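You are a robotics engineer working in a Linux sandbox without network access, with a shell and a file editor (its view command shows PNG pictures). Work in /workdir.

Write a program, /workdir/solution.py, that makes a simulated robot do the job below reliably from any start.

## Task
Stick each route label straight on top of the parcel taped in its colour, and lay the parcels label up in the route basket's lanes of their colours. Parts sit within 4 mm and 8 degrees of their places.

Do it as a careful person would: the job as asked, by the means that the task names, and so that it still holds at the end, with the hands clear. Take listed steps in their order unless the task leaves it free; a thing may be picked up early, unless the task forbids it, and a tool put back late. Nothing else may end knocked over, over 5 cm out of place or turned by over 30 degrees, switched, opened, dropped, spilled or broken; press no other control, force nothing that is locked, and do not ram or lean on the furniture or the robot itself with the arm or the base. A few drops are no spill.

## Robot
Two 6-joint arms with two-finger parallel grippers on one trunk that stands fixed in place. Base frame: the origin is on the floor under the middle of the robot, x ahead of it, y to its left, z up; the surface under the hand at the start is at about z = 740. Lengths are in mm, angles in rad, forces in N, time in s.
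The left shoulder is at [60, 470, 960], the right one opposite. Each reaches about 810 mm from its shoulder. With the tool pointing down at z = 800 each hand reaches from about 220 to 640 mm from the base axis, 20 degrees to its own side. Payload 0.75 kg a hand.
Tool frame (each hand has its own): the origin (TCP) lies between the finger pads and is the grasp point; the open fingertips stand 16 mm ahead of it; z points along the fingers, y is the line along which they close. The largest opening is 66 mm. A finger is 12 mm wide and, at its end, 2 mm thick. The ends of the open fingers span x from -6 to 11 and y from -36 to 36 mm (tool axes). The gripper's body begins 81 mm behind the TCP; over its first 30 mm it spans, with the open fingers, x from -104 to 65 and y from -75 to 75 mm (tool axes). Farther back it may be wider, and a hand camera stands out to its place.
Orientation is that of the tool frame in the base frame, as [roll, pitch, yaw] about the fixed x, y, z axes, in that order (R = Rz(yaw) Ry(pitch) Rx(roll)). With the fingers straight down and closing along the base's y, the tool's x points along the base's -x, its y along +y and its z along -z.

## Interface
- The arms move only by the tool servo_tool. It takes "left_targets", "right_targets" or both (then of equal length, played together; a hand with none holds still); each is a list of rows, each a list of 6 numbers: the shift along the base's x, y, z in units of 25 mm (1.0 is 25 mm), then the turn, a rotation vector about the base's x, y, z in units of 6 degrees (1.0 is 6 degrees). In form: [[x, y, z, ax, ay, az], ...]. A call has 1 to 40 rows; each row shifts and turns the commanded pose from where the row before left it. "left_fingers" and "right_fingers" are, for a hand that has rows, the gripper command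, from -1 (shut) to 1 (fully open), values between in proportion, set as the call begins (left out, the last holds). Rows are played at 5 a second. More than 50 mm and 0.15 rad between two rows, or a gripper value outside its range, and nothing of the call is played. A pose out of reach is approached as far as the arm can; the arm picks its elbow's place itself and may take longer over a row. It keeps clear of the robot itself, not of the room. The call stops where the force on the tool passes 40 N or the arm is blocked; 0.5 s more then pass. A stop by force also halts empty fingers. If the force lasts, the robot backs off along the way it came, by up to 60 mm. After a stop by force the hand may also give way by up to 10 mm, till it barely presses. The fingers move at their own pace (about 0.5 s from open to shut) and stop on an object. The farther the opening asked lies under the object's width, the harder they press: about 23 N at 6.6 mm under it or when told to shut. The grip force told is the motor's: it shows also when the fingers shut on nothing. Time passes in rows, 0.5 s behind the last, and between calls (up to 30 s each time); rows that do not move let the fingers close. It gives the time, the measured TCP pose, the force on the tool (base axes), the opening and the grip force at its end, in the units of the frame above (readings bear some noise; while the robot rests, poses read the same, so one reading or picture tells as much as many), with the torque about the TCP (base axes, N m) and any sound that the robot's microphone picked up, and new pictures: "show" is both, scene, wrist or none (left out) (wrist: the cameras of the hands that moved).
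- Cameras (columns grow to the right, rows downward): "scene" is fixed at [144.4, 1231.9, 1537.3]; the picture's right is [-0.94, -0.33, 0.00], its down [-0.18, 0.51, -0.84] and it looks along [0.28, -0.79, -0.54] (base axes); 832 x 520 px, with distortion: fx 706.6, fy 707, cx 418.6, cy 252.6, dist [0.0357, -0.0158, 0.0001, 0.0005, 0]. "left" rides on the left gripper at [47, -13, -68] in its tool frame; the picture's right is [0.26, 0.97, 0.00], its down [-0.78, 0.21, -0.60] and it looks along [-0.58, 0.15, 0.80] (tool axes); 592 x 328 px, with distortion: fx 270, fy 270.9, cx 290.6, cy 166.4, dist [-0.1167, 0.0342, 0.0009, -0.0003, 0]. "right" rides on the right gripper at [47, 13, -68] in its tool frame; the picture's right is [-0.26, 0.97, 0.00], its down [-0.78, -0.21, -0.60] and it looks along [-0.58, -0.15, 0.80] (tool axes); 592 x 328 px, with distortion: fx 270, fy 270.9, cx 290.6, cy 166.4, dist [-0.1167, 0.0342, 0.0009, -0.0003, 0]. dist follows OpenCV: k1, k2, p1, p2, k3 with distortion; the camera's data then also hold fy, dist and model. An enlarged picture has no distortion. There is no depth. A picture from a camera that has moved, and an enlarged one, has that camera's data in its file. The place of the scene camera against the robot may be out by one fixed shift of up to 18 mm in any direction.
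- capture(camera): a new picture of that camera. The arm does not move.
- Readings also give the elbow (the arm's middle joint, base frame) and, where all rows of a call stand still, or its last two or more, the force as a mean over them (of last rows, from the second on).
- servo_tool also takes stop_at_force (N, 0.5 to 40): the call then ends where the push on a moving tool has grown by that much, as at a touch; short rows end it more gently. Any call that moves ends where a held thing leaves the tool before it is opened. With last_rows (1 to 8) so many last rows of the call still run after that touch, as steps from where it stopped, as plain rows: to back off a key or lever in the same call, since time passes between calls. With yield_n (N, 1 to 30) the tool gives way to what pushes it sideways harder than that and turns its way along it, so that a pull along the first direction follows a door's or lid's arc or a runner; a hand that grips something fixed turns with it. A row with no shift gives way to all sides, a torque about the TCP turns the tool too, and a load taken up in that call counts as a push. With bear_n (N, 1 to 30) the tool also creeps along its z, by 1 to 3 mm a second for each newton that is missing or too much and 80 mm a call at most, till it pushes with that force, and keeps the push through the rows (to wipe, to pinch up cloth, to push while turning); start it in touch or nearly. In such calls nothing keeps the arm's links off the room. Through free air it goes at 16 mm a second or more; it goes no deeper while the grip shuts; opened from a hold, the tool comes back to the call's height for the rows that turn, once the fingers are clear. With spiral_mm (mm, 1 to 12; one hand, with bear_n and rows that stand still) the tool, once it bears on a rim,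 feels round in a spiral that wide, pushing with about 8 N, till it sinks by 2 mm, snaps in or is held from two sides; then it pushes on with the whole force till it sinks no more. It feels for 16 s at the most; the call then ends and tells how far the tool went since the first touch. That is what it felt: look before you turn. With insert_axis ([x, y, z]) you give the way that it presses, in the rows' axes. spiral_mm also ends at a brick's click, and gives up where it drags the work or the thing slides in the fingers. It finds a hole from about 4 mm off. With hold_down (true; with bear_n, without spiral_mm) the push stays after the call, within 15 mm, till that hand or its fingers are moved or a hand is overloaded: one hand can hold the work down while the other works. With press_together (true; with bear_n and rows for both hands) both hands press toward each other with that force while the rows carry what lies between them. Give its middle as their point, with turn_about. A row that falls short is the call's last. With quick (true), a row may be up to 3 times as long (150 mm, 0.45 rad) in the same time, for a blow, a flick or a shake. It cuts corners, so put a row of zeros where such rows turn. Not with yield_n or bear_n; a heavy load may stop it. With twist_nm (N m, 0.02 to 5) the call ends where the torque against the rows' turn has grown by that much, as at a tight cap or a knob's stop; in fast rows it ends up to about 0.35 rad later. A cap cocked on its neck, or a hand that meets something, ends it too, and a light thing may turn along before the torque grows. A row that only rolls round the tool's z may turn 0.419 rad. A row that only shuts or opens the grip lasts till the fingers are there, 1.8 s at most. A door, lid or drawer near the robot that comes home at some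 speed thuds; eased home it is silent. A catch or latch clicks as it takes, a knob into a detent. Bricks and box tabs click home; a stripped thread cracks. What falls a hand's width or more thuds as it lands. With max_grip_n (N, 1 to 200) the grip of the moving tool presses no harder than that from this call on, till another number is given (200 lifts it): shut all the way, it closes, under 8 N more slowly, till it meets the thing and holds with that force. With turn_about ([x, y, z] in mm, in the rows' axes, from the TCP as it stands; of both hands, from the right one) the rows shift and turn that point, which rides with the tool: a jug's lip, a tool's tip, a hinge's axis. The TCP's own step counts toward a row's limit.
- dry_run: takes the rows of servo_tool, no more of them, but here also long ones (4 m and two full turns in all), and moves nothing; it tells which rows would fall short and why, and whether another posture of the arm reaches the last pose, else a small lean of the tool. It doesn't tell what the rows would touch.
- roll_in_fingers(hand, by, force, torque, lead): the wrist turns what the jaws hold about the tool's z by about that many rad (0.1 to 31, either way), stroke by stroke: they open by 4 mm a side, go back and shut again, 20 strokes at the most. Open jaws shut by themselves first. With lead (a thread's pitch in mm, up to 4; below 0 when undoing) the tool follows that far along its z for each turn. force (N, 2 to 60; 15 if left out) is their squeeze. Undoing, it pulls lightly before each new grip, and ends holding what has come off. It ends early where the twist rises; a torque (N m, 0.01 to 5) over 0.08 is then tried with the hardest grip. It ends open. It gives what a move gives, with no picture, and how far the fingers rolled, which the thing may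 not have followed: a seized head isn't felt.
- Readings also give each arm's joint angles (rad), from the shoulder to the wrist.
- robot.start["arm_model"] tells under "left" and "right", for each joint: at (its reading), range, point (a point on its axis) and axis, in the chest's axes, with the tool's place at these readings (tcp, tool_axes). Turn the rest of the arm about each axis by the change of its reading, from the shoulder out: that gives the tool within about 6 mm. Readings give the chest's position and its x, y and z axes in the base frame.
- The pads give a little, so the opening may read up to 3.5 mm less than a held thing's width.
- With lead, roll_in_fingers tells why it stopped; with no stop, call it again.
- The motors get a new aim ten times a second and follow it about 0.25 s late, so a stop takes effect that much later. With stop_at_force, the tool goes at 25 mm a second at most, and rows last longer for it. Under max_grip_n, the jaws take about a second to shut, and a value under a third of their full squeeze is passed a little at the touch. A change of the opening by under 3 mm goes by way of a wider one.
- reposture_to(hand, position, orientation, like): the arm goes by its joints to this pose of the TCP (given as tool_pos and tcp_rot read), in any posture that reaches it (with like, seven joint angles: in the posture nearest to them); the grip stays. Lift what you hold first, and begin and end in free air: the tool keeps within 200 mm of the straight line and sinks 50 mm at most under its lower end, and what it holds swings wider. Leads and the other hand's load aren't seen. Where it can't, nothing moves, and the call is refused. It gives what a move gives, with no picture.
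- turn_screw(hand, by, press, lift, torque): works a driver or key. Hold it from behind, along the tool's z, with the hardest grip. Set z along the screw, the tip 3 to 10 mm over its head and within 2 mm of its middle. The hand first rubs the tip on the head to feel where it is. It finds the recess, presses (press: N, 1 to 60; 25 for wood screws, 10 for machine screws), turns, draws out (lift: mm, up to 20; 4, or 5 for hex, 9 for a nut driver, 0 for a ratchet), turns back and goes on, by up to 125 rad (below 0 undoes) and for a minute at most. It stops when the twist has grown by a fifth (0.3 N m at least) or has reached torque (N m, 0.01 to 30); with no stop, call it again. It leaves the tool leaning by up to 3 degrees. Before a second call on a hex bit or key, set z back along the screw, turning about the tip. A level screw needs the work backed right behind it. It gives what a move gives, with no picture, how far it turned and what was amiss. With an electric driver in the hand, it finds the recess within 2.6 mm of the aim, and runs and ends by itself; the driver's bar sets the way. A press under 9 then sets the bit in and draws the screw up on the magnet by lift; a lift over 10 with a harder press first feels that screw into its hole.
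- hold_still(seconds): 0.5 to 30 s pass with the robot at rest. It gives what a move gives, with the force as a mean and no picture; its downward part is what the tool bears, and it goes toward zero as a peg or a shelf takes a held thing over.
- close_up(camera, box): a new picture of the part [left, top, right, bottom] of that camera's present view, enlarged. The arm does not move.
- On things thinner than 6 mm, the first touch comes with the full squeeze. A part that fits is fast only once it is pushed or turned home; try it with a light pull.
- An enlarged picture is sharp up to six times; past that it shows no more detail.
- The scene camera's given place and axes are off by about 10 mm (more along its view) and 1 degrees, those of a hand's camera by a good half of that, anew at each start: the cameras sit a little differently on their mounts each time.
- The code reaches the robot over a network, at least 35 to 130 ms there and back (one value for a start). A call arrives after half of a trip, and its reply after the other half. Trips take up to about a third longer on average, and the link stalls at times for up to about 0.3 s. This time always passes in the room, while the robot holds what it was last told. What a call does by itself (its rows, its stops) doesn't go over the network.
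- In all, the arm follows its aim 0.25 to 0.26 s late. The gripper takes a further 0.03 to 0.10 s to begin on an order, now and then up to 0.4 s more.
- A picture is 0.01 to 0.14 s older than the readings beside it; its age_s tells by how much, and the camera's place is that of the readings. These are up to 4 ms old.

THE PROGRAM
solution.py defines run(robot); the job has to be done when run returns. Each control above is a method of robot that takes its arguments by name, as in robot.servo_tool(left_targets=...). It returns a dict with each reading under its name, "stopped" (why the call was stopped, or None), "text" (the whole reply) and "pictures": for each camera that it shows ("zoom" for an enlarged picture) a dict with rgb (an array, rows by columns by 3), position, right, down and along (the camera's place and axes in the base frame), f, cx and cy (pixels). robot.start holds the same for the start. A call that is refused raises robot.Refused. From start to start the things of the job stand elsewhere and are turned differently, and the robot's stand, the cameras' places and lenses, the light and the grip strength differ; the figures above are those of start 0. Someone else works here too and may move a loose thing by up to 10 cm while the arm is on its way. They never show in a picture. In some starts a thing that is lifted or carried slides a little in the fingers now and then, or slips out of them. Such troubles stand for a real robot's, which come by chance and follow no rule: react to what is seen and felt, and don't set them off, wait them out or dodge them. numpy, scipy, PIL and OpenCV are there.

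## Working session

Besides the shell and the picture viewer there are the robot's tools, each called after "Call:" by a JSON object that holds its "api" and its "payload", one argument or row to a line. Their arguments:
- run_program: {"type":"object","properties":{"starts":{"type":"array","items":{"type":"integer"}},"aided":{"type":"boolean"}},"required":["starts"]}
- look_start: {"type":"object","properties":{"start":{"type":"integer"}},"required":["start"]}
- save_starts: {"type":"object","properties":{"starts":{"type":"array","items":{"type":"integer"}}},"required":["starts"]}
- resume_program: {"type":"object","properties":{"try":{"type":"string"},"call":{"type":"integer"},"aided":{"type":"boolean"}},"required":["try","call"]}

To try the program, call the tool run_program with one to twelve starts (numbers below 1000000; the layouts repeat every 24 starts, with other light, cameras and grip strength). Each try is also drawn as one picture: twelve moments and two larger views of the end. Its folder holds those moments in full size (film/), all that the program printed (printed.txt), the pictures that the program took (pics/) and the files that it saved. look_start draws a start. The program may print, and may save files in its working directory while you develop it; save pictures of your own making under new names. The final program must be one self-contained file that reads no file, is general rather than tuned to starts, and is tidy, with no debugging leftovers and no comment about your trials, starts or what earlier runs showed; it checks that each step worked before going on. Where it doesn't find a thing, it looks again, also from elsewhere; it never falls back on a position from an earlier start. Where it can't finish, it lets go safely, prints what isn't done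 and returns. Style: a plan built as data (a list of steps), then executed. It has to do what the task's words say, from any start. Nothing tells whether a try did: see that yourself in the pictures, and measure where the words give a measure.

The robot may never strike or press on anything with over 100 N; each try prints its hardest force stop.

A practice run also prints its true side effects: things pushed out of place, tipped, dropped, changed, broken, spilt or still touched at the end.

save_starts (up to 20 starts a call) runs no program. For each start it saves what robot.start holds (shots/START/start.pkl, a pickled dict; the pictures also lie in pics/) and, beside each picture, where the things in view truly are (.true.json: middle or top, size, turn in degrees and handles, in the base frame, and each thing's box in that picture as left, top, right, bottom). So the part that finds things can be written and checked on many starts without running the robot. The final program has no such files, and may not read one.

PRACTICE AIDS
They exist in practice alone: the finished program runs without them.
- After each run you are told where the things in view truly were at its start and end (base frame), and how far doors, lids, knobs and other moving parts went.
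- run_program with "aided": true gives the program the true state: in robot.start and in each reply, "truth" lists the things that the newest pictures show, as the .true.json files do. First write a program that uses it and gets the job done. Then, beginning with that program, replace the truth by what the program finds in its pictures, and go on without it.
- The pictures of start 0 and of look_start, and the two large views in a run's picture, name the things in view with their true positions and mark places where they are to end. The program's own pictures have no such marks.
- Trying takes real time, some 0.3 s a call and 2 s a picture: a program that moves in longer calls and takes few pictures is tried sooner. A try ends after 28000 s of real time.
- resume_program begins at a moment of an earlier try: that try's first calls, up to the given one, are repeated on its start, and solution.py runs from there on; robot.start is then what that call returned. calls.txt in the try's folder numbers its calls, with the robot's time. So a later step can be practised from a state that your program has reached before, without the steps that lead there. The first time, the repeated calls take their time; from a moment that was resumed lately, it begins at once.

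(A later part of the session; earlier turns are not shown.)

```bash
cd /workdir; cat src/e_hands.py
```

```text
# ---------------------------------------------------------------- cameras and hands

class Trouble(Exception):
    """A step did not work out. The plan is taken up again at it, or so many steps back."""

    def __init__(self, reason, back=0):
        super().__init__(reason)
        self.back = back


class Eye:
    """A camera. error leads from its pose as read to its pose on the map of the bench."""

    def __init__(self, bench, name):
        self.bench, self.robot, self.name = bench, bench.robot, name
        self.error, self.lens = np.zeros(6), np.eye(4)
        self.doubt = np.array([10, 10, 10, 0.8, 0.8, 0.8])
        self.load = None

    @property
    def read(self):
        return frame(self.robot.start["pictures"]["scene"]["position"])

    @property
    def pose(self):
        return nudged(self.read, self.error)

    def view(self, part=None):
        """A new picture, or an enlarged part, placed on the map and with the arms masked out."""
        reply = (self.robot.capture(camera=self.name) if part is None
                 else self.robot.close_up(camera=self.name, box=part))
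        view = View(reply["pictures"][self.name if part is None else "zoom"])
        view.mount = self.lens @ inverse(self.read) @ view.pose
        view.pose, view.pivot, view.doubt = self.pose @ view.mount, self.pose[:3, 3], self.doubt
        for hand in self.bench.hands:
            for hull in hand.hulls(fingers_only=hand is self):
                view.hide(hull)
        return view

    def adopt(self, view):
        """Take over where a fitted picture says that the camera is."""
        self.error = between(self.read, view.pose @ inverse(view.mount))
        self.doubt = np.array([3, 3, 3, 0.2, 0.2, 0.2])


class Hand(Eye):
    """An arm with its gripper and camera. load is the thing it holds, at grasp in its frame."""
    LOST = np.array([14, 14, 10, 3, 3, 2.5])
    SURE = np.array([4, 4, 3, 1.2, 1.2, 1.2])
    LADEN = np.array([2, 2, 1.5, 0.3, 0.3, 0.4])

    def __init__(self, bench, name):
        super().__init__(bench, name)
        self.doubt, self.grasp, self.sure_at = self.LOST, np.eye(4), None
        self.errors = []             # poses as read, each with the error found there
        self.turning = np.zeros(7)    # the side to which each joint last turned

    def sense(self, what):
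        return self.bench.reading[f"{self.name}_{what}"]

    @property
    def read(self):
        pose = frame(self.sense("tool_pos"))
        pose[:3, :3] = Rotation.from_euler("xyz", self.sense("tcp_rot")).as_matrix()
        return pose

    @property
    def width(self):
        return self.sense("width")

    @property
    def joints(self):
        return np.array(self.sense("joint angles"))

    @property
    def has_parcel(self):
        return self.load is not None and self.load.name in PARCELS

    def hulls(self, fingers_only):
        """The convex parts of the hand and arm, as points on the map."""
        parts = [np.vstack([finger_section(self.width, side, back) for back in backs])
                 for side in (1, -1) for backs in ((0, 20, 45), (45, 55, 65, 75, 90))]
        if fingers_only:
            return [apply(self.pose, part) for part in parts]
        parts = [apply(self.pose, part) for part in parts + [solid_points(s, 80) for s in HAND_BODY]]
        joints = [shoulder(self.name) - 60 * UP, self.sense("elbow"), apply(self.pose, (0, 0, -200))]
        cube = solid_points(box((-38, 38), (-38, 38), (-38, 38)), 80)
        return parts + [np.vstack([cube + a, cube + b]) for a, b in zip(joints, joints[1:])]

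    def calibrate(self):
        """Find how the camera sits on the hand from where it sees the fingers."""
        view = self.view()
        view.hidden[:] = 0
        view.image = smoothed(np.dstack([view.rgb.max(-1)] * 3))   # the dark blue basket turns light
        mount, fits = inverse(self.lens) @ view.mount, []
        for depth in range(-12, 13, 4):
            fingers, trial = make_fingers(self.width), copy.copy(view)
            fingers.pose, trial.pose = shifted(inverse(mount), (0, 0, depth)), np.eye(4)
            search(trial, fingers, 18, [0], step=1.5)
            trial.pose, fingers.pose = inverse(fingers.pose), np.eye(4)
            trial.pivot, trial.doubt = trial.pose[:3, 3].copy(), np.array([30, 30, 30, 0.6, 0.6, 0.6])
            fit(trial, [fingers], reaches=(3, 2, 1.5, 1, 1))
            fits.append((fingers.found, fingers.match, trial.pose))
        _, match, pose = max(fits, key=lambda entry: entry[0])
        if match > 0.7:
            self.lens = pose @ inverse(mount)
        return match > 0.7

    def view(self, part=None):
        near = self.sure_at is not None and apart(self.sure_at, self.read) < 80
        self.doubt = self.LADEN if self.has_parcel else self.SURE if near else self.LOST
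        return super().view(part)

    def adopt(self, view):
        super().adopt(view)
        self.sure_at = self.read
        if not self.has_parcel:
            self.errors.append((self.sure_at, self.error))
        self.carry()

    def recall(self, goal):
        """Take the error that the hand had when it was nearest to a pose."""
        goal = nudged(goal, -self.error)
        if self.errors and apart(self.sure_at, goal) > 60:
            self.sure_at, self.error = min(self.errors[::-1], key=lambda entry: apart(entry[0], goal) // 25)

    def forget(self):
        """Fall back on the hand's usual error, and be unsure of it."""
        if self.errors:
            self.error = np.median([error for _, error in self.errors], axis=0)
        self.errors, self.sure_at = [], None
        self.carry()

    def carry(self):
        if self.load:
            self.load.pose = self.pose @ self.grasp

    def margin(self, pose, branch=1):
        """How far the joints stay from their limits at a pose of the map."""
        return joints_for(self.name, nudged(pose, -self.error), branch)[1]

    def easy_branch(self, pose):
        """The wrist's branch in which the last joint is nearer to its middle at a pose."""
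        joints = joints_for(self.name, nudged(pose, -self.error), 1)[0]
        return 1 if joints is not None and abs(joints[6]) < np.pi / 2 else -1

    def body(self):
        """Points all over the hand and what it holds, in the tool frame."""
        held = [apply(self.grasp, solid_points(solid)) for solid in self.load.solids] if self.load else []
        return np.vstack([hand_points(round(self.width)), *held])

    def servo(self, rows, **options):
        """Play rows of mm and degrees; tells whether they were cut short."""
        for first in range(0, len(rows), 40):
            targets = (np.array(rows[first:first + 40]) / (25, 25, 25, 6, 6, 6)).tolist()
            self.bench.reading = self.robot.servo_tool(**{f"{self.name}_targets": targets}, **options)
            self.carry()
            if self.bench.reading["stopped"]:
                return True
        return False

    def lead(self, joints):
        """How far the command has to run ahead of the tool to overcome the joints' friction."""
        pose = pose_for(self.name, joints)
        lever = np.linalg.norm(pose[:2, 3] - 100 * pose[:2, 2] - shoulder(self.name)[:2])
        friction = np.array([4, 0.023 * lever, 0, 7.5, 4, 3, 3.5]) / 1000
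        return between(pose, pose_for(self.name, joints + friction * self.turning))

    def rows_along(self, poses, pace):
        """The rows that lead straight from each pose to the next, at pace mm a row."""
        def joints_at(pose, otherwise):
            joints = joints_for(self.name, nudged(pose, -self.error), np.sign(self.joints[5]))[0]
            return otherwise if joints is None else joints

        rows, joints = [], joints_at(poses[0], self.joints)
        lead = self.lead(joints)
        for a, b in zip(poses, poses[1:]):
            step, count = between(a, b), int(apart(a, b) / pace) + 1
            for k in range(1, count + 1):
                following = joints_at(nudged(a, step * k / count), joints)
                self.turning = np.clip(self.turning + (following - joints) / 0.001, -1, 1)
                joints, before, lead = following, lead, self.lead(following)
                rows.append(step / count + lead - before)
        return np.array(rows)

    def move(self, *poses, pace=24.0, **options):
        """Go straight through the poses; tells whether it was cut short."""
        return self.servo(self.rows_along([self.pose, *poses], pace), **options)

    def follow(self, poses):
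        """Step from pose to pose, each time making up for where the last step ended."""
        for a, b in zip(poses, poses[1:]):
            rows = self.rows_along([a, b], 3)
            self.servo(rows + 0.6 * np.clip(between(self.pose, a), -4, 4) / len(rows))

    def reach(self, *poses, pace=24.0, within=2.0):
        """Move, then make up for what the soft joints fell short."""
        for attempt in range(3):
            way, stopped = unit(between(self.pose, poses[-1])[:3]), self.move(*poses, pace=pace)
            poses, rest = poses[-1:], between(self.pose, poses[-1])
            if stopped or rest[:3] @ way > (10 if pace < 20 else 25 if attempt else np.inf):
                raise Trouble(f"the {self.name} hand was held up on its way")
            if np.linalg.norm(rest[:3]) < within and np.linalg.norm(rest[3:]) < within:
                return

    def settle(self, goal, within):
        """Hop sideways till the tool is over or under a pose. Each hop ends on the way down,
        so that the joints' friction is the same each time."""
        for _ in range(4):
            miss = between(self.pose, goal) * (1, 1, 0, 0, 0, 1)
            if np.linalg.norm(miss) < within:
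                return
            there = nudged(self.pose, 0.65 * miss)
            self.move(shifted(there, UP * 15), there, pace=5)

    def rise(self, height, pace=12.0):
        self.move(shifted(self.pose, UP * height), pace=pace)

    def set_width(self, width, rows=3):
        self.servo([np.zeros(6)] * rows, **{f"{self.name}_fingers": float(np.clip(width / 33 - 1, -1, 1))})

    def way_is_free(self, goal, branch):
        """Whether the straight way to a pose is clear of things and smooth for the joints."""
        step, joints, body = between(self.pose, goal), self.joints, self.body()
        if np.linalg.norm(step[3:]) > 150:
            return False
        count = int(apart(self.pose, goal) / 20) + 1
        obstacles = self.bench.obstacles(self.load)
        needed = min(20, *(clearance(apply(end, body), obstacles) - 1 for end in (self.pose, goal)))
        for k in range(1, count + 1):
            pose = nudged(self.pose, step * k / count)
            following, margin = joints_for(self.name, nudged(pose, -self.error), branch)
            if (margin < 0 or np.abs(following - joints).max() > 0.4
                    or clearance(apply(pose, body), obstacles) < needed):
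                return False
            joints = following
        return True

    def raised(self, pose, above):
        """The pose, lifted till hand and load are that far above the tallest thing."""
        lowest = apply(pose, self.body())[:, 2].min()
        return shifted(pose, UP * max(0, TABLE + SIGN + above - lowest))

    def drawn_in(self, pose, branch):
        """The pose, drawn toward the shoulder as far as it lies out of reach."""
        inward = unit((shoulder(self.name) - pose[:3, 3]) * (1, 1, 0))
        poses = (shifted(pose, inward * way) for way in range(0, 121, 5))
        return next((nearer for nearer in poses if self.margin(nearer, branch) > 0.02), pose)

    def travel(self, goal, branch=1, within=4.0):
        """Go to a pose: straight if the way is free, else over the top of everything."""
        free = self.way_is_free(self.drawn_in(goal, branch), branch)
        self.recall(goal)
        high, higher, goal = (self.drawn_in(pose, branch)
                              for pose in (self.raised(goal, 25), self.raised(goal, 60), goal))
        if not free:
            self.clear(25)
            if not self.way_is_free(high, branch):
                self.clear(60)
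                self.reposture(higher, branch)
            if apart(high, goal) > 15:
                self.reach(high, within=15)
        self.reach(goal, within=within)

    def clear(self, above):
        """Rise till hand and load are that far above the tallest thing."""
        height = self.raised(self.pose, above)[2, 3] - self.pose[2, 3]
        if height > 5:
            self.rise(height, pace=20)

    def reposture(self, pose, branch):
        """Go to a pose by the joints."""
        joints = joints_for(self.name, nudged(pose, -self.error), branch)[0]
        if joints is None:
            raise Trouble(f"a place is out of the {self.name} hand's reach")
        goal, turning = pose_for(self.name, joints), np.sign(joints - self.joints)
        try:
            self.bench.reading = self.robot.reposture_to(
                hand=self.name, position=goal[:3, 3].tolist(), like=joints.tolist(),
                orientation=Rotation.from_matrix(goal[:3, :3]).as_euler("xyz").tolist())
        except self.robot.Refused:
            self.steer(joints)
        self.turning = turning
        self.carry()

    def steer(self, joints):
        """Lead the tool along the way on which all joints turn evenly, with the shoulder raised
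        wherever that way dips. The arm may halt where its wrist straightens, and then goes on."""
        def aloft(joints):
            poses = (pose_for(self.name, joints - lift * np.eye(7)[1]) for lift in np.arange(0, 0.5, 0.01))
            return next(pose for pose in poses if apply(pose, body)[:, 2].min() >= lowest)

        body = self.body()
        for _ in range(10):
            lowest = min(TABLE + SIGN + 40, *(apply(pose_for(self.name, end), body)[:, 2].min()
                                              for end in (self.joints, joints)))
            way = np.linspace(self.joints, joints, int(np.abs(joints - self.joints).max() / 0.06) + 2)
            if self.servo([between(a, b) for a, b in itertools.pairwise(map(aloft, way))]):
                break
            if np.abs(joints - self.joints).max() < 0.3:
                return
        raise Trouble(f"the {self.name} arm finds no way to turn its wrist")


# ---------------------------------------------------------------- the map of the bench

ROBOT = Thing("robot", np.eye(4), solids=[box((-200, 188), (-700, 700), (600, 845)),
                                          box((0, 120), (410, 530), (800, 1200)),
                                          box((0, 120), (-530, -410), (800, 1200))])
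TILTS = [np.array(turn) for turn in itertools.product((0, -3, 3), repeat=3)]


class Bench:
    """Where everything is, kept up to date from the pictures."""

    def __init__(self, robot):
        self.robot, self.reading, self.things, self.anchored = robot, robot.start, {}, False
        self.missing, self.last_view = set(), None
        self.scene = Eye(self, "scene")
        self.hands = self.left, self.right = Hand(self, "left"), Hand(self, "right")

    def other(self, hand):
        return self.left if hand is self.right else self.right

    def standing(self):
        return [thing for thing in self.things.values() if all(thing is not hand.load for hand in self.hands)]

    def obstacles(self, *besides):
        """What a hand has to keep clear of. A leaflet leans behind the basket."""
        things = [ROBOT, *(thing for thing in self.standing() if thing not in besides)]
        if "basket" in self.things:
            behind = frame(self.things["basket"].at + (95, 0, 0), (0, 22, 0))
            things.append(Thing("leaflet", behind, solids=[box((0, 200), (-400, 300), (-50, 290))]))
        if self.things.get("dispenser") in things:
            things.append(self.berth())
        return things

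    def berth(self):
        """The room about and under the labels' tabs, which shift at a touch."""
        dispenser = self.things["dispenser"]
        return Thing("tabs", dispenser.pose,
                     solids=[box((-45, -14), (y - 29, y + 29), (-LINER, 6)) for y in dispenser.slots.values()])

    def register(self, eye, view):
        """Fit the camera to the things of the map; gives those that are seen in their places,
        and those that are plainly not."""
        def attempt(reaches):
            trial, twins = copy.copy(start), [copy.copy(thing) for thing in things]
            fit(trial, twins, loads, (*reaches, 5, 3.5, 2.5, 2, 2))
            return sum(twin.found for twin in twins if twin.fits), trial, twins

        loads = [hand.load for hand in self.hands if hand.load]
        things = [thing for thing in self.standing()
                  if view.shows(view.project(thing.outline(view, loads)[0])[0]).sum() >= 15]
        start, lost = copy.copy(view), view.doubt[0] > 5
        if things and lost:
            pivot = frame(view.pivot)
            together = Thing("all", pivot, [moved([t.edges], inverse(pivot) @ t.pose) for t in things])
            search(view, together, 40 if self.anchored else 60, TILTS if eye is not self.scene else [0], loads, step=5)
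            start.pose = pivot @ inverse(together.pose) @ view.pose
            start.pivot = (start.pose @ inverse(view.mount))[:3, 3]
        found, trial, twins = max(map(attempt, [(12, 9, 7), ()] if lost else [()]), key=lambda entry: entry[0])
        if found < (35 if lost else 25):
            return [], []
        seen = [thing for thing, twin in zip(things, twins) if twin.fits]
        view.pose, view.pivot = trial.pose, trial.pivot
        fit(view, seen, loads + [thing for thing in things if thing not in seen], (3.5, 2.5, 2, 2))
        return seen, [thing for thing, twin in zip(things, twins) if twin.sought > 45 and twin.match < 0.3]

    def guesses(self, view, name):
        """Where a thing may be in a picture: about its last place first, then by its colour."""
        known = self.things.get(name)
        if name.endswith("label"):
            yield label_guesses(view, known, self.things["dispenser"])
            return
        if known:
            for reach in (36, 120):
                yield [(known.guessed_at(known.pose), reach, np.arange(-3, 4) * (7.5 if name in PARCELS else 3))]
        if name in PARCELS:
            yield labelled_guesses(view, known) if known and known.covered else parcel_guesses(view, name)
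        else:
            yield basket_guesses(view) if name == "basket" else dispenser_guesses(view)

    def look(self, eye, *names, part=None):
        """Take a picture and update the map from it; gives the named things that were not seen."""
        view = eye.view(part)
        if eye is not self.scene and eye.has_parcel:
            self.check_load(eye, view)
        seen, absent = self.register(eye, view)
        if eye is self.scene:
            names = [*names, *(thing.name for thing in absent if thing.name not in names)]
        for name in names:
            if self.things.get(name) in seen:
                continue
            for guesses in self.guesses(view, name):
                thing = best_guess(view, guesses, seen)
                if thing:
                    self.things[name] = thing
                    seen.append(thing)
                    break
        if any(thing.doubt[0] > KNOWN[0] for thing in seen):
            fit(view, seen, [hand.load for hand in self.hands if hand.load])
        for thing in seen:
            thing.doubt = np.minimum(thing.doubt, KNOWN)
        if seen:
            eye.adopt(view)
        if len(seen) > 1 and eye is not self.scene and not self.anchored:
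            self.anchor(-eye.error[:3] * (1, 1, 0), eye)
        self.last_view, self.last_seen = view, seen
        self.missing = (self.missing | set(names)) - {thing.name for thing in seen}
        return [name for name in names if self.things.get(name) not in seen]

    def remake(self, thing):
        """Put a new shape of a thing on the map."""
        thing.doubt = KNOWN
        self.things[thing.name] = thing

    def anchor(self, shift, hand):
        """Shift the map, which came from the far scene camera, to where a hand finds things."""
        for thing in self.things.values():
            thing.pose = shifted(thing.pose, shift)
        for eye in (self.scene, hand):
            eye.error[:3] += shift
        for other in self.hands:
            other.errors = [(other.sure_at, other.error)] * (other is hand)
        self.anchored = True

    def see(self, eye, *names):
        """Look, and make sure that these things are about where the map has them."""
        before = [self.things[name].pose for name in names]
        anchored, missed = self.anchored, self.look(eye, *names)
        if missed:
            raise Trouble(f"the {eye.name} camera does not see the {missed[0]} where it was")
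        for name, pose in zip(names, before):
            if anchored and np.linalg.norm(between(pose, self.things[name].pose)) > 18:
                raise Trouble(f"the {name} has been moved")
        return self.last_view

    def check_load(self, hand, view):
        """Measure how a parcel sits in the fingers."""
        parcel, still = copy.copy(hand.load), copy.copy(view)
        still.doubt, parcel.doubt = np.zeros(6), np.array([5, 5, 4, 3, 3, 3.0])
        fit(still, [parcel])
        if parcel.match > 0.5:
            hand.grasp = inverse(hand.pose) @ parcel.pose
            hand.carry()
        return parcel.match > 0.5
```

```bash
cd /workdir; sed -n 1,330p src/f_job.py
```

```text
# ---------------------------------------------------------------- poses of the hands

PINCH_PITCH, PINCH_DEPTH = 38.0, 12.0   # the fingers' slope, and how far they go onto a tab
PRESS_AT, PRESS_LEAN = 28.0, -30.0      # where along a label it is first pressed, leaning away
HANGING, TOUCHING, FLAT = (10, 10, 8, 4, 4, 4), (6, 6, 1.5, 3, 6, 4), (8, 8, 0, 0, 0, 6)   # doubts about a label
ABOUT = planar(0, 0, 0, 180)            # a parcel end for end
SIDEWAYS = -1                           # the wrist's branch with the fingers closing up and down


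def fingertips(at, heading=0.0, lean=0.0):
    return pointing(at, heading, lean) @ frame((0, 0, -TIP))


def pinching(at, swing, back=0.0):
    """The right tool in a label's frame, its fingertips at a point (or that far back from it),
    pointing along the label and down, swung about the closing line."""
    return (pointing(at, 0, 90 - PINCH_PITCH) @ frame(turn=(0, 0, 90)) @ frame(turn=(0, swing, 0))
            @ frame((0, 0, -TIP - back)))


def at_tab(swing, back=0.0):
    return pinching((PINCH_DEPTH - LABEL[0] / 2, 0, 0), swing, back)


def hanging(slope, x):
    """A label sloping down toward its band, with the point x of its middle line at the origin."""
    return frame(turn=(0, slope, 0)) @ frame((-x, 0, 0))


def hovering(gap, slope):
    """A sloping label in its parcel's frame, the far end that far above its place."""
    return frame((LABEL[0] / 2 + 0.5, 0, gap)) @ hanging(slope, LABEL[0] / 2)


def laying(height, swing):
    """The right tool in a parcel's frame, that high above it, the label's far end in its place."""
    free = LABEL[0] - PINCH_DEPTH
    return pinching((LABEL[0] / 2 + 1.5 - np.sqrt(free ** 2 - height ** 2), 0, height), swing)


def misfit(pose):
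    """How far a pose is from the origin, either way round: in mm, or in twos of degrees."""
    return max(np.hypot(pose[0, 3], pose[1, 3]), abs(wrap(yaw_of(pose), 180)) / 2)


Carry = collections.namedtuple("Carry", "cost hand grasp opening goal")


def approach(colour, hand, grasp):
    """Which hand comes at a parcel, and with its camera over which end."""
    return colour, hand.name, grasp[0, 0] > 0


@functools.lru_cache(maxsize=None)
def grasps(depth):
    """Ways to hold a parcel across its width: the tool in its frame, and how awkward that is."""
    ways = [(lean + 0.7 * offset, planar(0, 0, 0, end) @ fingertips((-offset, 0, -depth), 0, lean)
             @ frame(turn=(0, 0, flip)))
            for lean, offset, end, flip in itertools.product(range(0, 46, 5), (0, 15, 32), (0, 180), (0, 180))]
    return sorted(ways, key=lambda way: way[0])


MIDDLE = np.array([420, 120])   # where both hands reach well
ASIDE = {"left": pointing((60, 780, 1020), 90), "right": pointing((60, -780, 1020), -90)}
PARKED = {"left": pointing((330, 400, 980), 0), "right": planar(340, -300, 940, -5) @ pinching((0, 0, 0), 0)}
LOOKOUTS = {"left": [pointing((x, y, 990), heading, -10) for x, y, heading in
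                     ((400, 330, -90), (540, 430, -90), (400, 380, 90), (500, 230, -90), (300, 250, -90))],
            "right": [pointing((x, y, 990), heading, -10) for x, y, heading in
                      ((520, -350, 90), (380, -330, 90), (500, -250, 90))]}


# ---------------------------------------------------------------- the job

class Job(Bench):
    def __init__(self, robot):
        super().__init__(robot)
        self.known_bench = None     # an outline that is sure to lie within the bench
        self.taken_from = None      # where the parcel in the hand stood
        self.swing = 0              # how the right hand holds its label
        self.slot = None            # where that label lay
        self.station = None         # where the parcel that is being labelled should stand
        self.stuck = {}             # how each label lies on its parcel
        self.failed = collections.Counter()   # how often each approach has come to nothing

    # ---- finding things

    def survey(self):
        """Calibrate the hands' cameras and find everything."""
        for hand in self.hands:
            if not hand.calibrate():
                hand.travel(LOOKOUTS[hand.name][0], within=10)
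                if not hand.calibrate():
                    raise Trouble(f"the {hand.name} camera does not make out its fingers")
        self.find("basket", "dispenser", *PARCELS)
        self.left.travel(self.overlook(), within=10)
        self.see(self.left, "basket")
        self.things["basket"].doubt = FIRM
        corners = np.vstack([apply(thing.pose, solid_points(solid, 999))
                             for thing in self.things.values() for solid in thing.solids])
        self.known_bench = cv2.convexHull(corners[:, :2].astype(np.float32))

    def overlook(self):
        """A pose of the left hand from which it sees the basket's lanes and sign."""
        basket = self.things["basket"].at
        poses = [pointing(basket + (-back, 40, 220), 0, lean) for back, lean in
                 ((0, -20), (30, -15), (50, -8), (70, 0), (100, 5), (130, 10))]
        return next((pose for pose in poses if self.left.margin(pose) > 0.15), poses[-1])

    def find(self, *names):
        """Look for things from one place after another till each has been seen."""
        for eye, part in self.viewpoints():
            names = self.look(eye, *names, part=part)
            if not names:
                return
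        raise Trouble("not found: " + ", ".join(names))

    def viewpoints(self):
        yield self.scene, None
        free = [hand for hand in self.hands if not hand.load]
        for hand in self.hands:
            if hand in free:
                hand.travel(ASIDE[hand.name], within=10)
            else:
                self.park(hand)
        whole = View(self.robot.start["pictures"]["scene"])
        for y in (-150, 400, 120):
            corners = solid_points(box((280, 660), (y - 230, y + 230), (TABLE, TABLE + 80)), 999)
            pixels = whole.project(corners)[0].clip(0, whole.size)
            yield self.scene, np.r_[pixels.min(0), pixels.max(0)].astype(int).tolist()
        for hand in sorted(free, key=lambda hand: (hand is self.left) == ("dispenser" in self.missing)):
            hand.set_width(OPEN, 1)
            for pose in LOOKOUTS[hand.name]:
                if hand.margin(pose) > 0.05:
                    hand.travel(pose, within=10)
                    yield hand, None
            hand.travel(ASIDE[hand.name], within=10)

    def park(self, hand):
        """Take a hand out of the other one's way."""
        if SIDE[hand.name] * hand.pose[1, 3] < 280:
            hand.travel(PARKED[hand.name], SIDEWAYS if hand is self.right else 1, within=15)

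    def recover(self):
        """After trouble, put back what the hands carry, take them clear, and look for
        whatever has been missed."""
        label = None if self.right.has_parcel else self.right.load
        if label and clearance(apply(self.left.pose, self.left.body()), [label]) < 50:
            self.right.move(shifted(self.right.pose, UP * 6), self.right.pose @ frame((0, 0, -75)), pace=10)
        for hand in self.hands:
            if hand.has_parcel and hand.width < 35:
                lost, hand.load = hand.load, None
                lost.pose = planar(*lost.at[:2], TABLE + PARCELS[lost.name][2], yaw_of(lost.pose))
                self.missing.add(lost.name)
            if not hand.load:
                hand.rise(20)
            hand.clear(25)
            if hand.has_parcel:
                self.put(hand, lambda: self.taken_from)
            if not hand.load:
                hand.set_width(OPEN, 1)
            hand.forget()
        for hand in self.hands:
            self.park(hand)
        self.find(*self.missing)

    # ---- choosing how to go about it

    def lane(self, colour):
        return self.things["basket"].pose @ frame((0, lane_offset(colour), FLOOR + PARCELS[colour][2]))

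    def waiting(self, colour):
        """The label of a colour, as long as it lies on the dispenser."""
        dispenser = self.things["dispenser"]
        if colour in dispenser.slots:
            return make_waiting_label(colour, dispenser.pose @ frame((0, dispenser.slots[colour], 0)))
        return self.things.get(colour + " label")

    def without(self, colour):
        """The dispenser without one of its labels."""
        dispenser = self.things["dispenser"]
        return make_dispenser(dispenser.pose, {c: y for c, y in dispenser.slots.items() if c != colour})

    def strain(self, hand, pose, width, obstacles, room, branch=1):
        """How hard a pose is for a hand: 0 with room to spare, infinite if it cannot be taken."""
        margin = min(hand.margin(shifted(pose, UP * rise), branch) for rise in (0, 55))
        if margin < 0.03:
            return np.inf
        gap = clearance(apply(pose, hand_points(width)), obstacles) - room
        return np.inf if gap < 0 else 200 * max(0, 0.25 - margin) + 2 * max(0, 3 - gap)

    def best_carry(self, colour, start, goals, hands, grips):
        """The cheapest way to take a parcel to one of the (cost, goal)s, with the first of the
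        (depth, opening)s that has room."""
        obstacles, best = self.obstacles(self.things[colour]), Carry(np.inf, None, None, None, None)
        corners = solid_points(self.things[colour].solids[0])
        if any(clearance(apply(pose, corners), [self.berth()]) < 0 for pose in (start, goals[0][1])):
            return best
        for rank, (depth, opening) in enumerate(grips):
            for (awkward, grasp), hand, (cost, goal) in itertools.product(grasps(depth), hands, goals):
                cost += awkward + 15 * (hand is self.right) + 20 * rank
                cost += 50 * (self.failed[approach(colour, hand, grasp)] // 2)
                if cost < best.cost:
                    cost += self.strain(hand, start @ grasp, opening, obstacles, 2 * (opening == OPEN))
                if cost < best.cost:
                    cost += self.strain(hand, goal @ grasp, PARCELS[colour][1] + 4, obstacles, 0.5)
                if cost < best.cost:
                    best = Carry(cost, hand, grasp, opening, goal)
            if best.hand:
                break
        return best

    def best_fetch(self, colour, goal):
        return self.best_carry(colour, self.things[colour].pose, [(0, goal), (0, goal @ ABOUT)],
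                               [hand for hand in self.hands if not hand.load], self.grips(colour, 22))

    def best_filing(self, colour, start):
        lane = self.lane(colour)
        return self.best_carry(colour, start, [(0, lane), (25, lane @ ABOUT)], [self.left], self.grips(colour, 17))

    @staticmethod
    def grips(colour, deepest):
        """Depths and openings of the fingers at a parcel, for less and less room beside it."""
        narrow = PARCELS[colour][1] + 6
        return (deepest, OPEN), (12, OPEN), (14, narrow), (9, narrow)

    def best_swing(self, colour):
        """The swing at which the right hand gets at a label's tab most easily."""
        label = self.waiting(colour)
        if label is None:
            return self.swing
        obstacles = [*self.obstacles(self.things["dispenser"], label), self.without(colour)]
        return min((0, 10, 20, 30, -10, -20, 40), key=lambda swing: abs(swing) + self.strain(
            self.right, label.pose @ at_tab(swing), 0, obstacles, 2, SIDEWAYS))

    def station_cost(self, colour, pose, swing):
        """How hard it is for both hands to label a parcel that stands at a pose."""
        parcel = self.things[colour]
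        obstacles = self.obstacles(parcel)
        gap = clearance(apply(pose, solid_points(parcel.solids[0])), obstacles)
        cost = 0 if self.stands_at(colour, pose) else np.inf if gap < 12 else 12 + max(0, 30 - gap)
        easy = self.right.easy_branch(pose @ laying(8, swing))
        for hand, tool, width, branch in (
                (self.right, laying(8, swing), 8, easy),
                (self.right, shifted(laying(8, swing), (-34, 0, 6)), 8, easy),
                (self.right, shifted(laying(8, swing), (-20, 0, 25)), 8, easy),
                (self.left, fingertips((-35, 0, 0)), 0, 1),
                (self.left, fingertips((PRESS_AT, 0, 0), 0, PRESS_LEAN), 0, 1)):
            if cost < np.inf:
                cost += self.strain(hand, pose @ tool, width, obstacles, 5, branch)
        return cost

    def stations(self, colour):
        """The eight cheapest (cost, pose)s for labelling a parcel: where it stands, or a free
        place among the things, which is sure to be on the bench."""
        parcel, swing, later = self.things[colour], self.best_swing(colour), self.after(self.without(colour))
        places = [(x, y) for x in range(280, 520, 20) for y in range(-60, 280, 20)
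                  if cv2.pointPolygonTest(self.known_bench, (x, y), True) > 40]
        poses = [parcel.pose, parcel.pose @ ABOUT]
        poses += [planar(x, y, parcel.at[2], yaw) for x, y in places for yaw in range(0, 106, 15)]
        costs = [later.station_cost(colour, pose, swing) + 0.15 * abs(wrap(yaw_of(pose) - 35)) for pose in poses]
        return [(costs[k], poses[k]) for k in np.argsort(costs)[:8] if costs[k] < np.inf]

    def best_station(self, colour, stations):
        """The cheapest of the stations, with the ways there and on to the lane counted in."""
        best, later = (np.inf, None), self.after(self.without(colour))
        for cost, pose in stations:
            if cost < best[0]:
                cost += 0.3 * later.best_filing(colour, pose).cost
                if not self.stands_at(colour, pose):
                    cost += 0.3 * self.best_fetch(colour, pose).cost
                best = min(best, (cost, pose), key=lambda entry: entry[0])
        return best

    def stands_at(self, colour, pose):
        return misfit(inverse(pose) @ self.things[colour].pose) < 0.1

    def after(self, *things):
        """The job as it will stand once these things have changed."""
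        later = copy.copy(self)
        later.things = {**self.things, **{thing.name: thing for thing in things}}
        return later

    def order(self):
        """The colours, low parcels first, so that the fingers have room beside those in the
        lanes, but each only once there is room to label it."""
        ahead, order = self, []
        while len(order) < len(PARCELS):
            waiting = sorted((c for c in PARCELS if c not in order), key=lambda c: PARCELS[c][2])
            least, chosen = np.inf, waiting[0]
            for rank, colour in enumerate(waiting):
                if 15 * (rank + 1) < least:
                    cost = ahead.best_station(colour, ahead.stations(colour))[0] + 15 * rank
                    least, chosen = min((least, chosen), (cost, colour), key=lambda entry: entry[0])
            order.append(chosen)
            ahead = ahead.after(make_parcel(chosen, self.lane(chosen)), ahead.without(chosen))
        return order

    # ---- moving parcels

    def pick(self, colour, carry):
        """Grip a parcel and lift it."""
        def gripping(height):
            return shifted(self.things[colour].pose @ carry.grasp, UP * height)

        hand, self.things[colour].doubt = carry.hand, KNOWN
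        self.failed[approach(colour, hand, carry.grasp)] += 1
        hand.set_width(OPEN, 1)
        hand.travel(shifted(gripping(75), 25 * unit(gripping(0)[:3, 0] * (1, 1, 0))), within=8)
        self.see(hand, colour)
        hand.set_width(carry.opening, 1)
        for _ in range(3):
            hand.travel(gripping(32), within=3)
            self.see(hand, colour)
            if np.abs(between(hand.pose, gripping(0))[[0, 1, 5]]).max() < 5:
                break
        hand.settle(gripping(0), (carry.opening - PARCELS[colour][1]) / 5)
        hand.reach(gripping(0), pace=8, within=3.5)
        hand.set_width(0)
        if abs(hand.width - PARCELS[colour][1]) > 6:
            hand.set_width(carry.opening)
            raise Trouble(f"the fingers missed the {colour} parcel")
        hand.load, self.taken_from = self.things[colour], self.things[colour].pose
        hand.grasp = inverse(hand.pose) @ hand.load.pose
        hand.rise(30)
        self.feel_load(hand)
        self.failed.clear()

    def feel_load(self, hand):
        if hand.width < 35:
            raise Trouble(f"the {hand.load.name} parcel slipped out")
```

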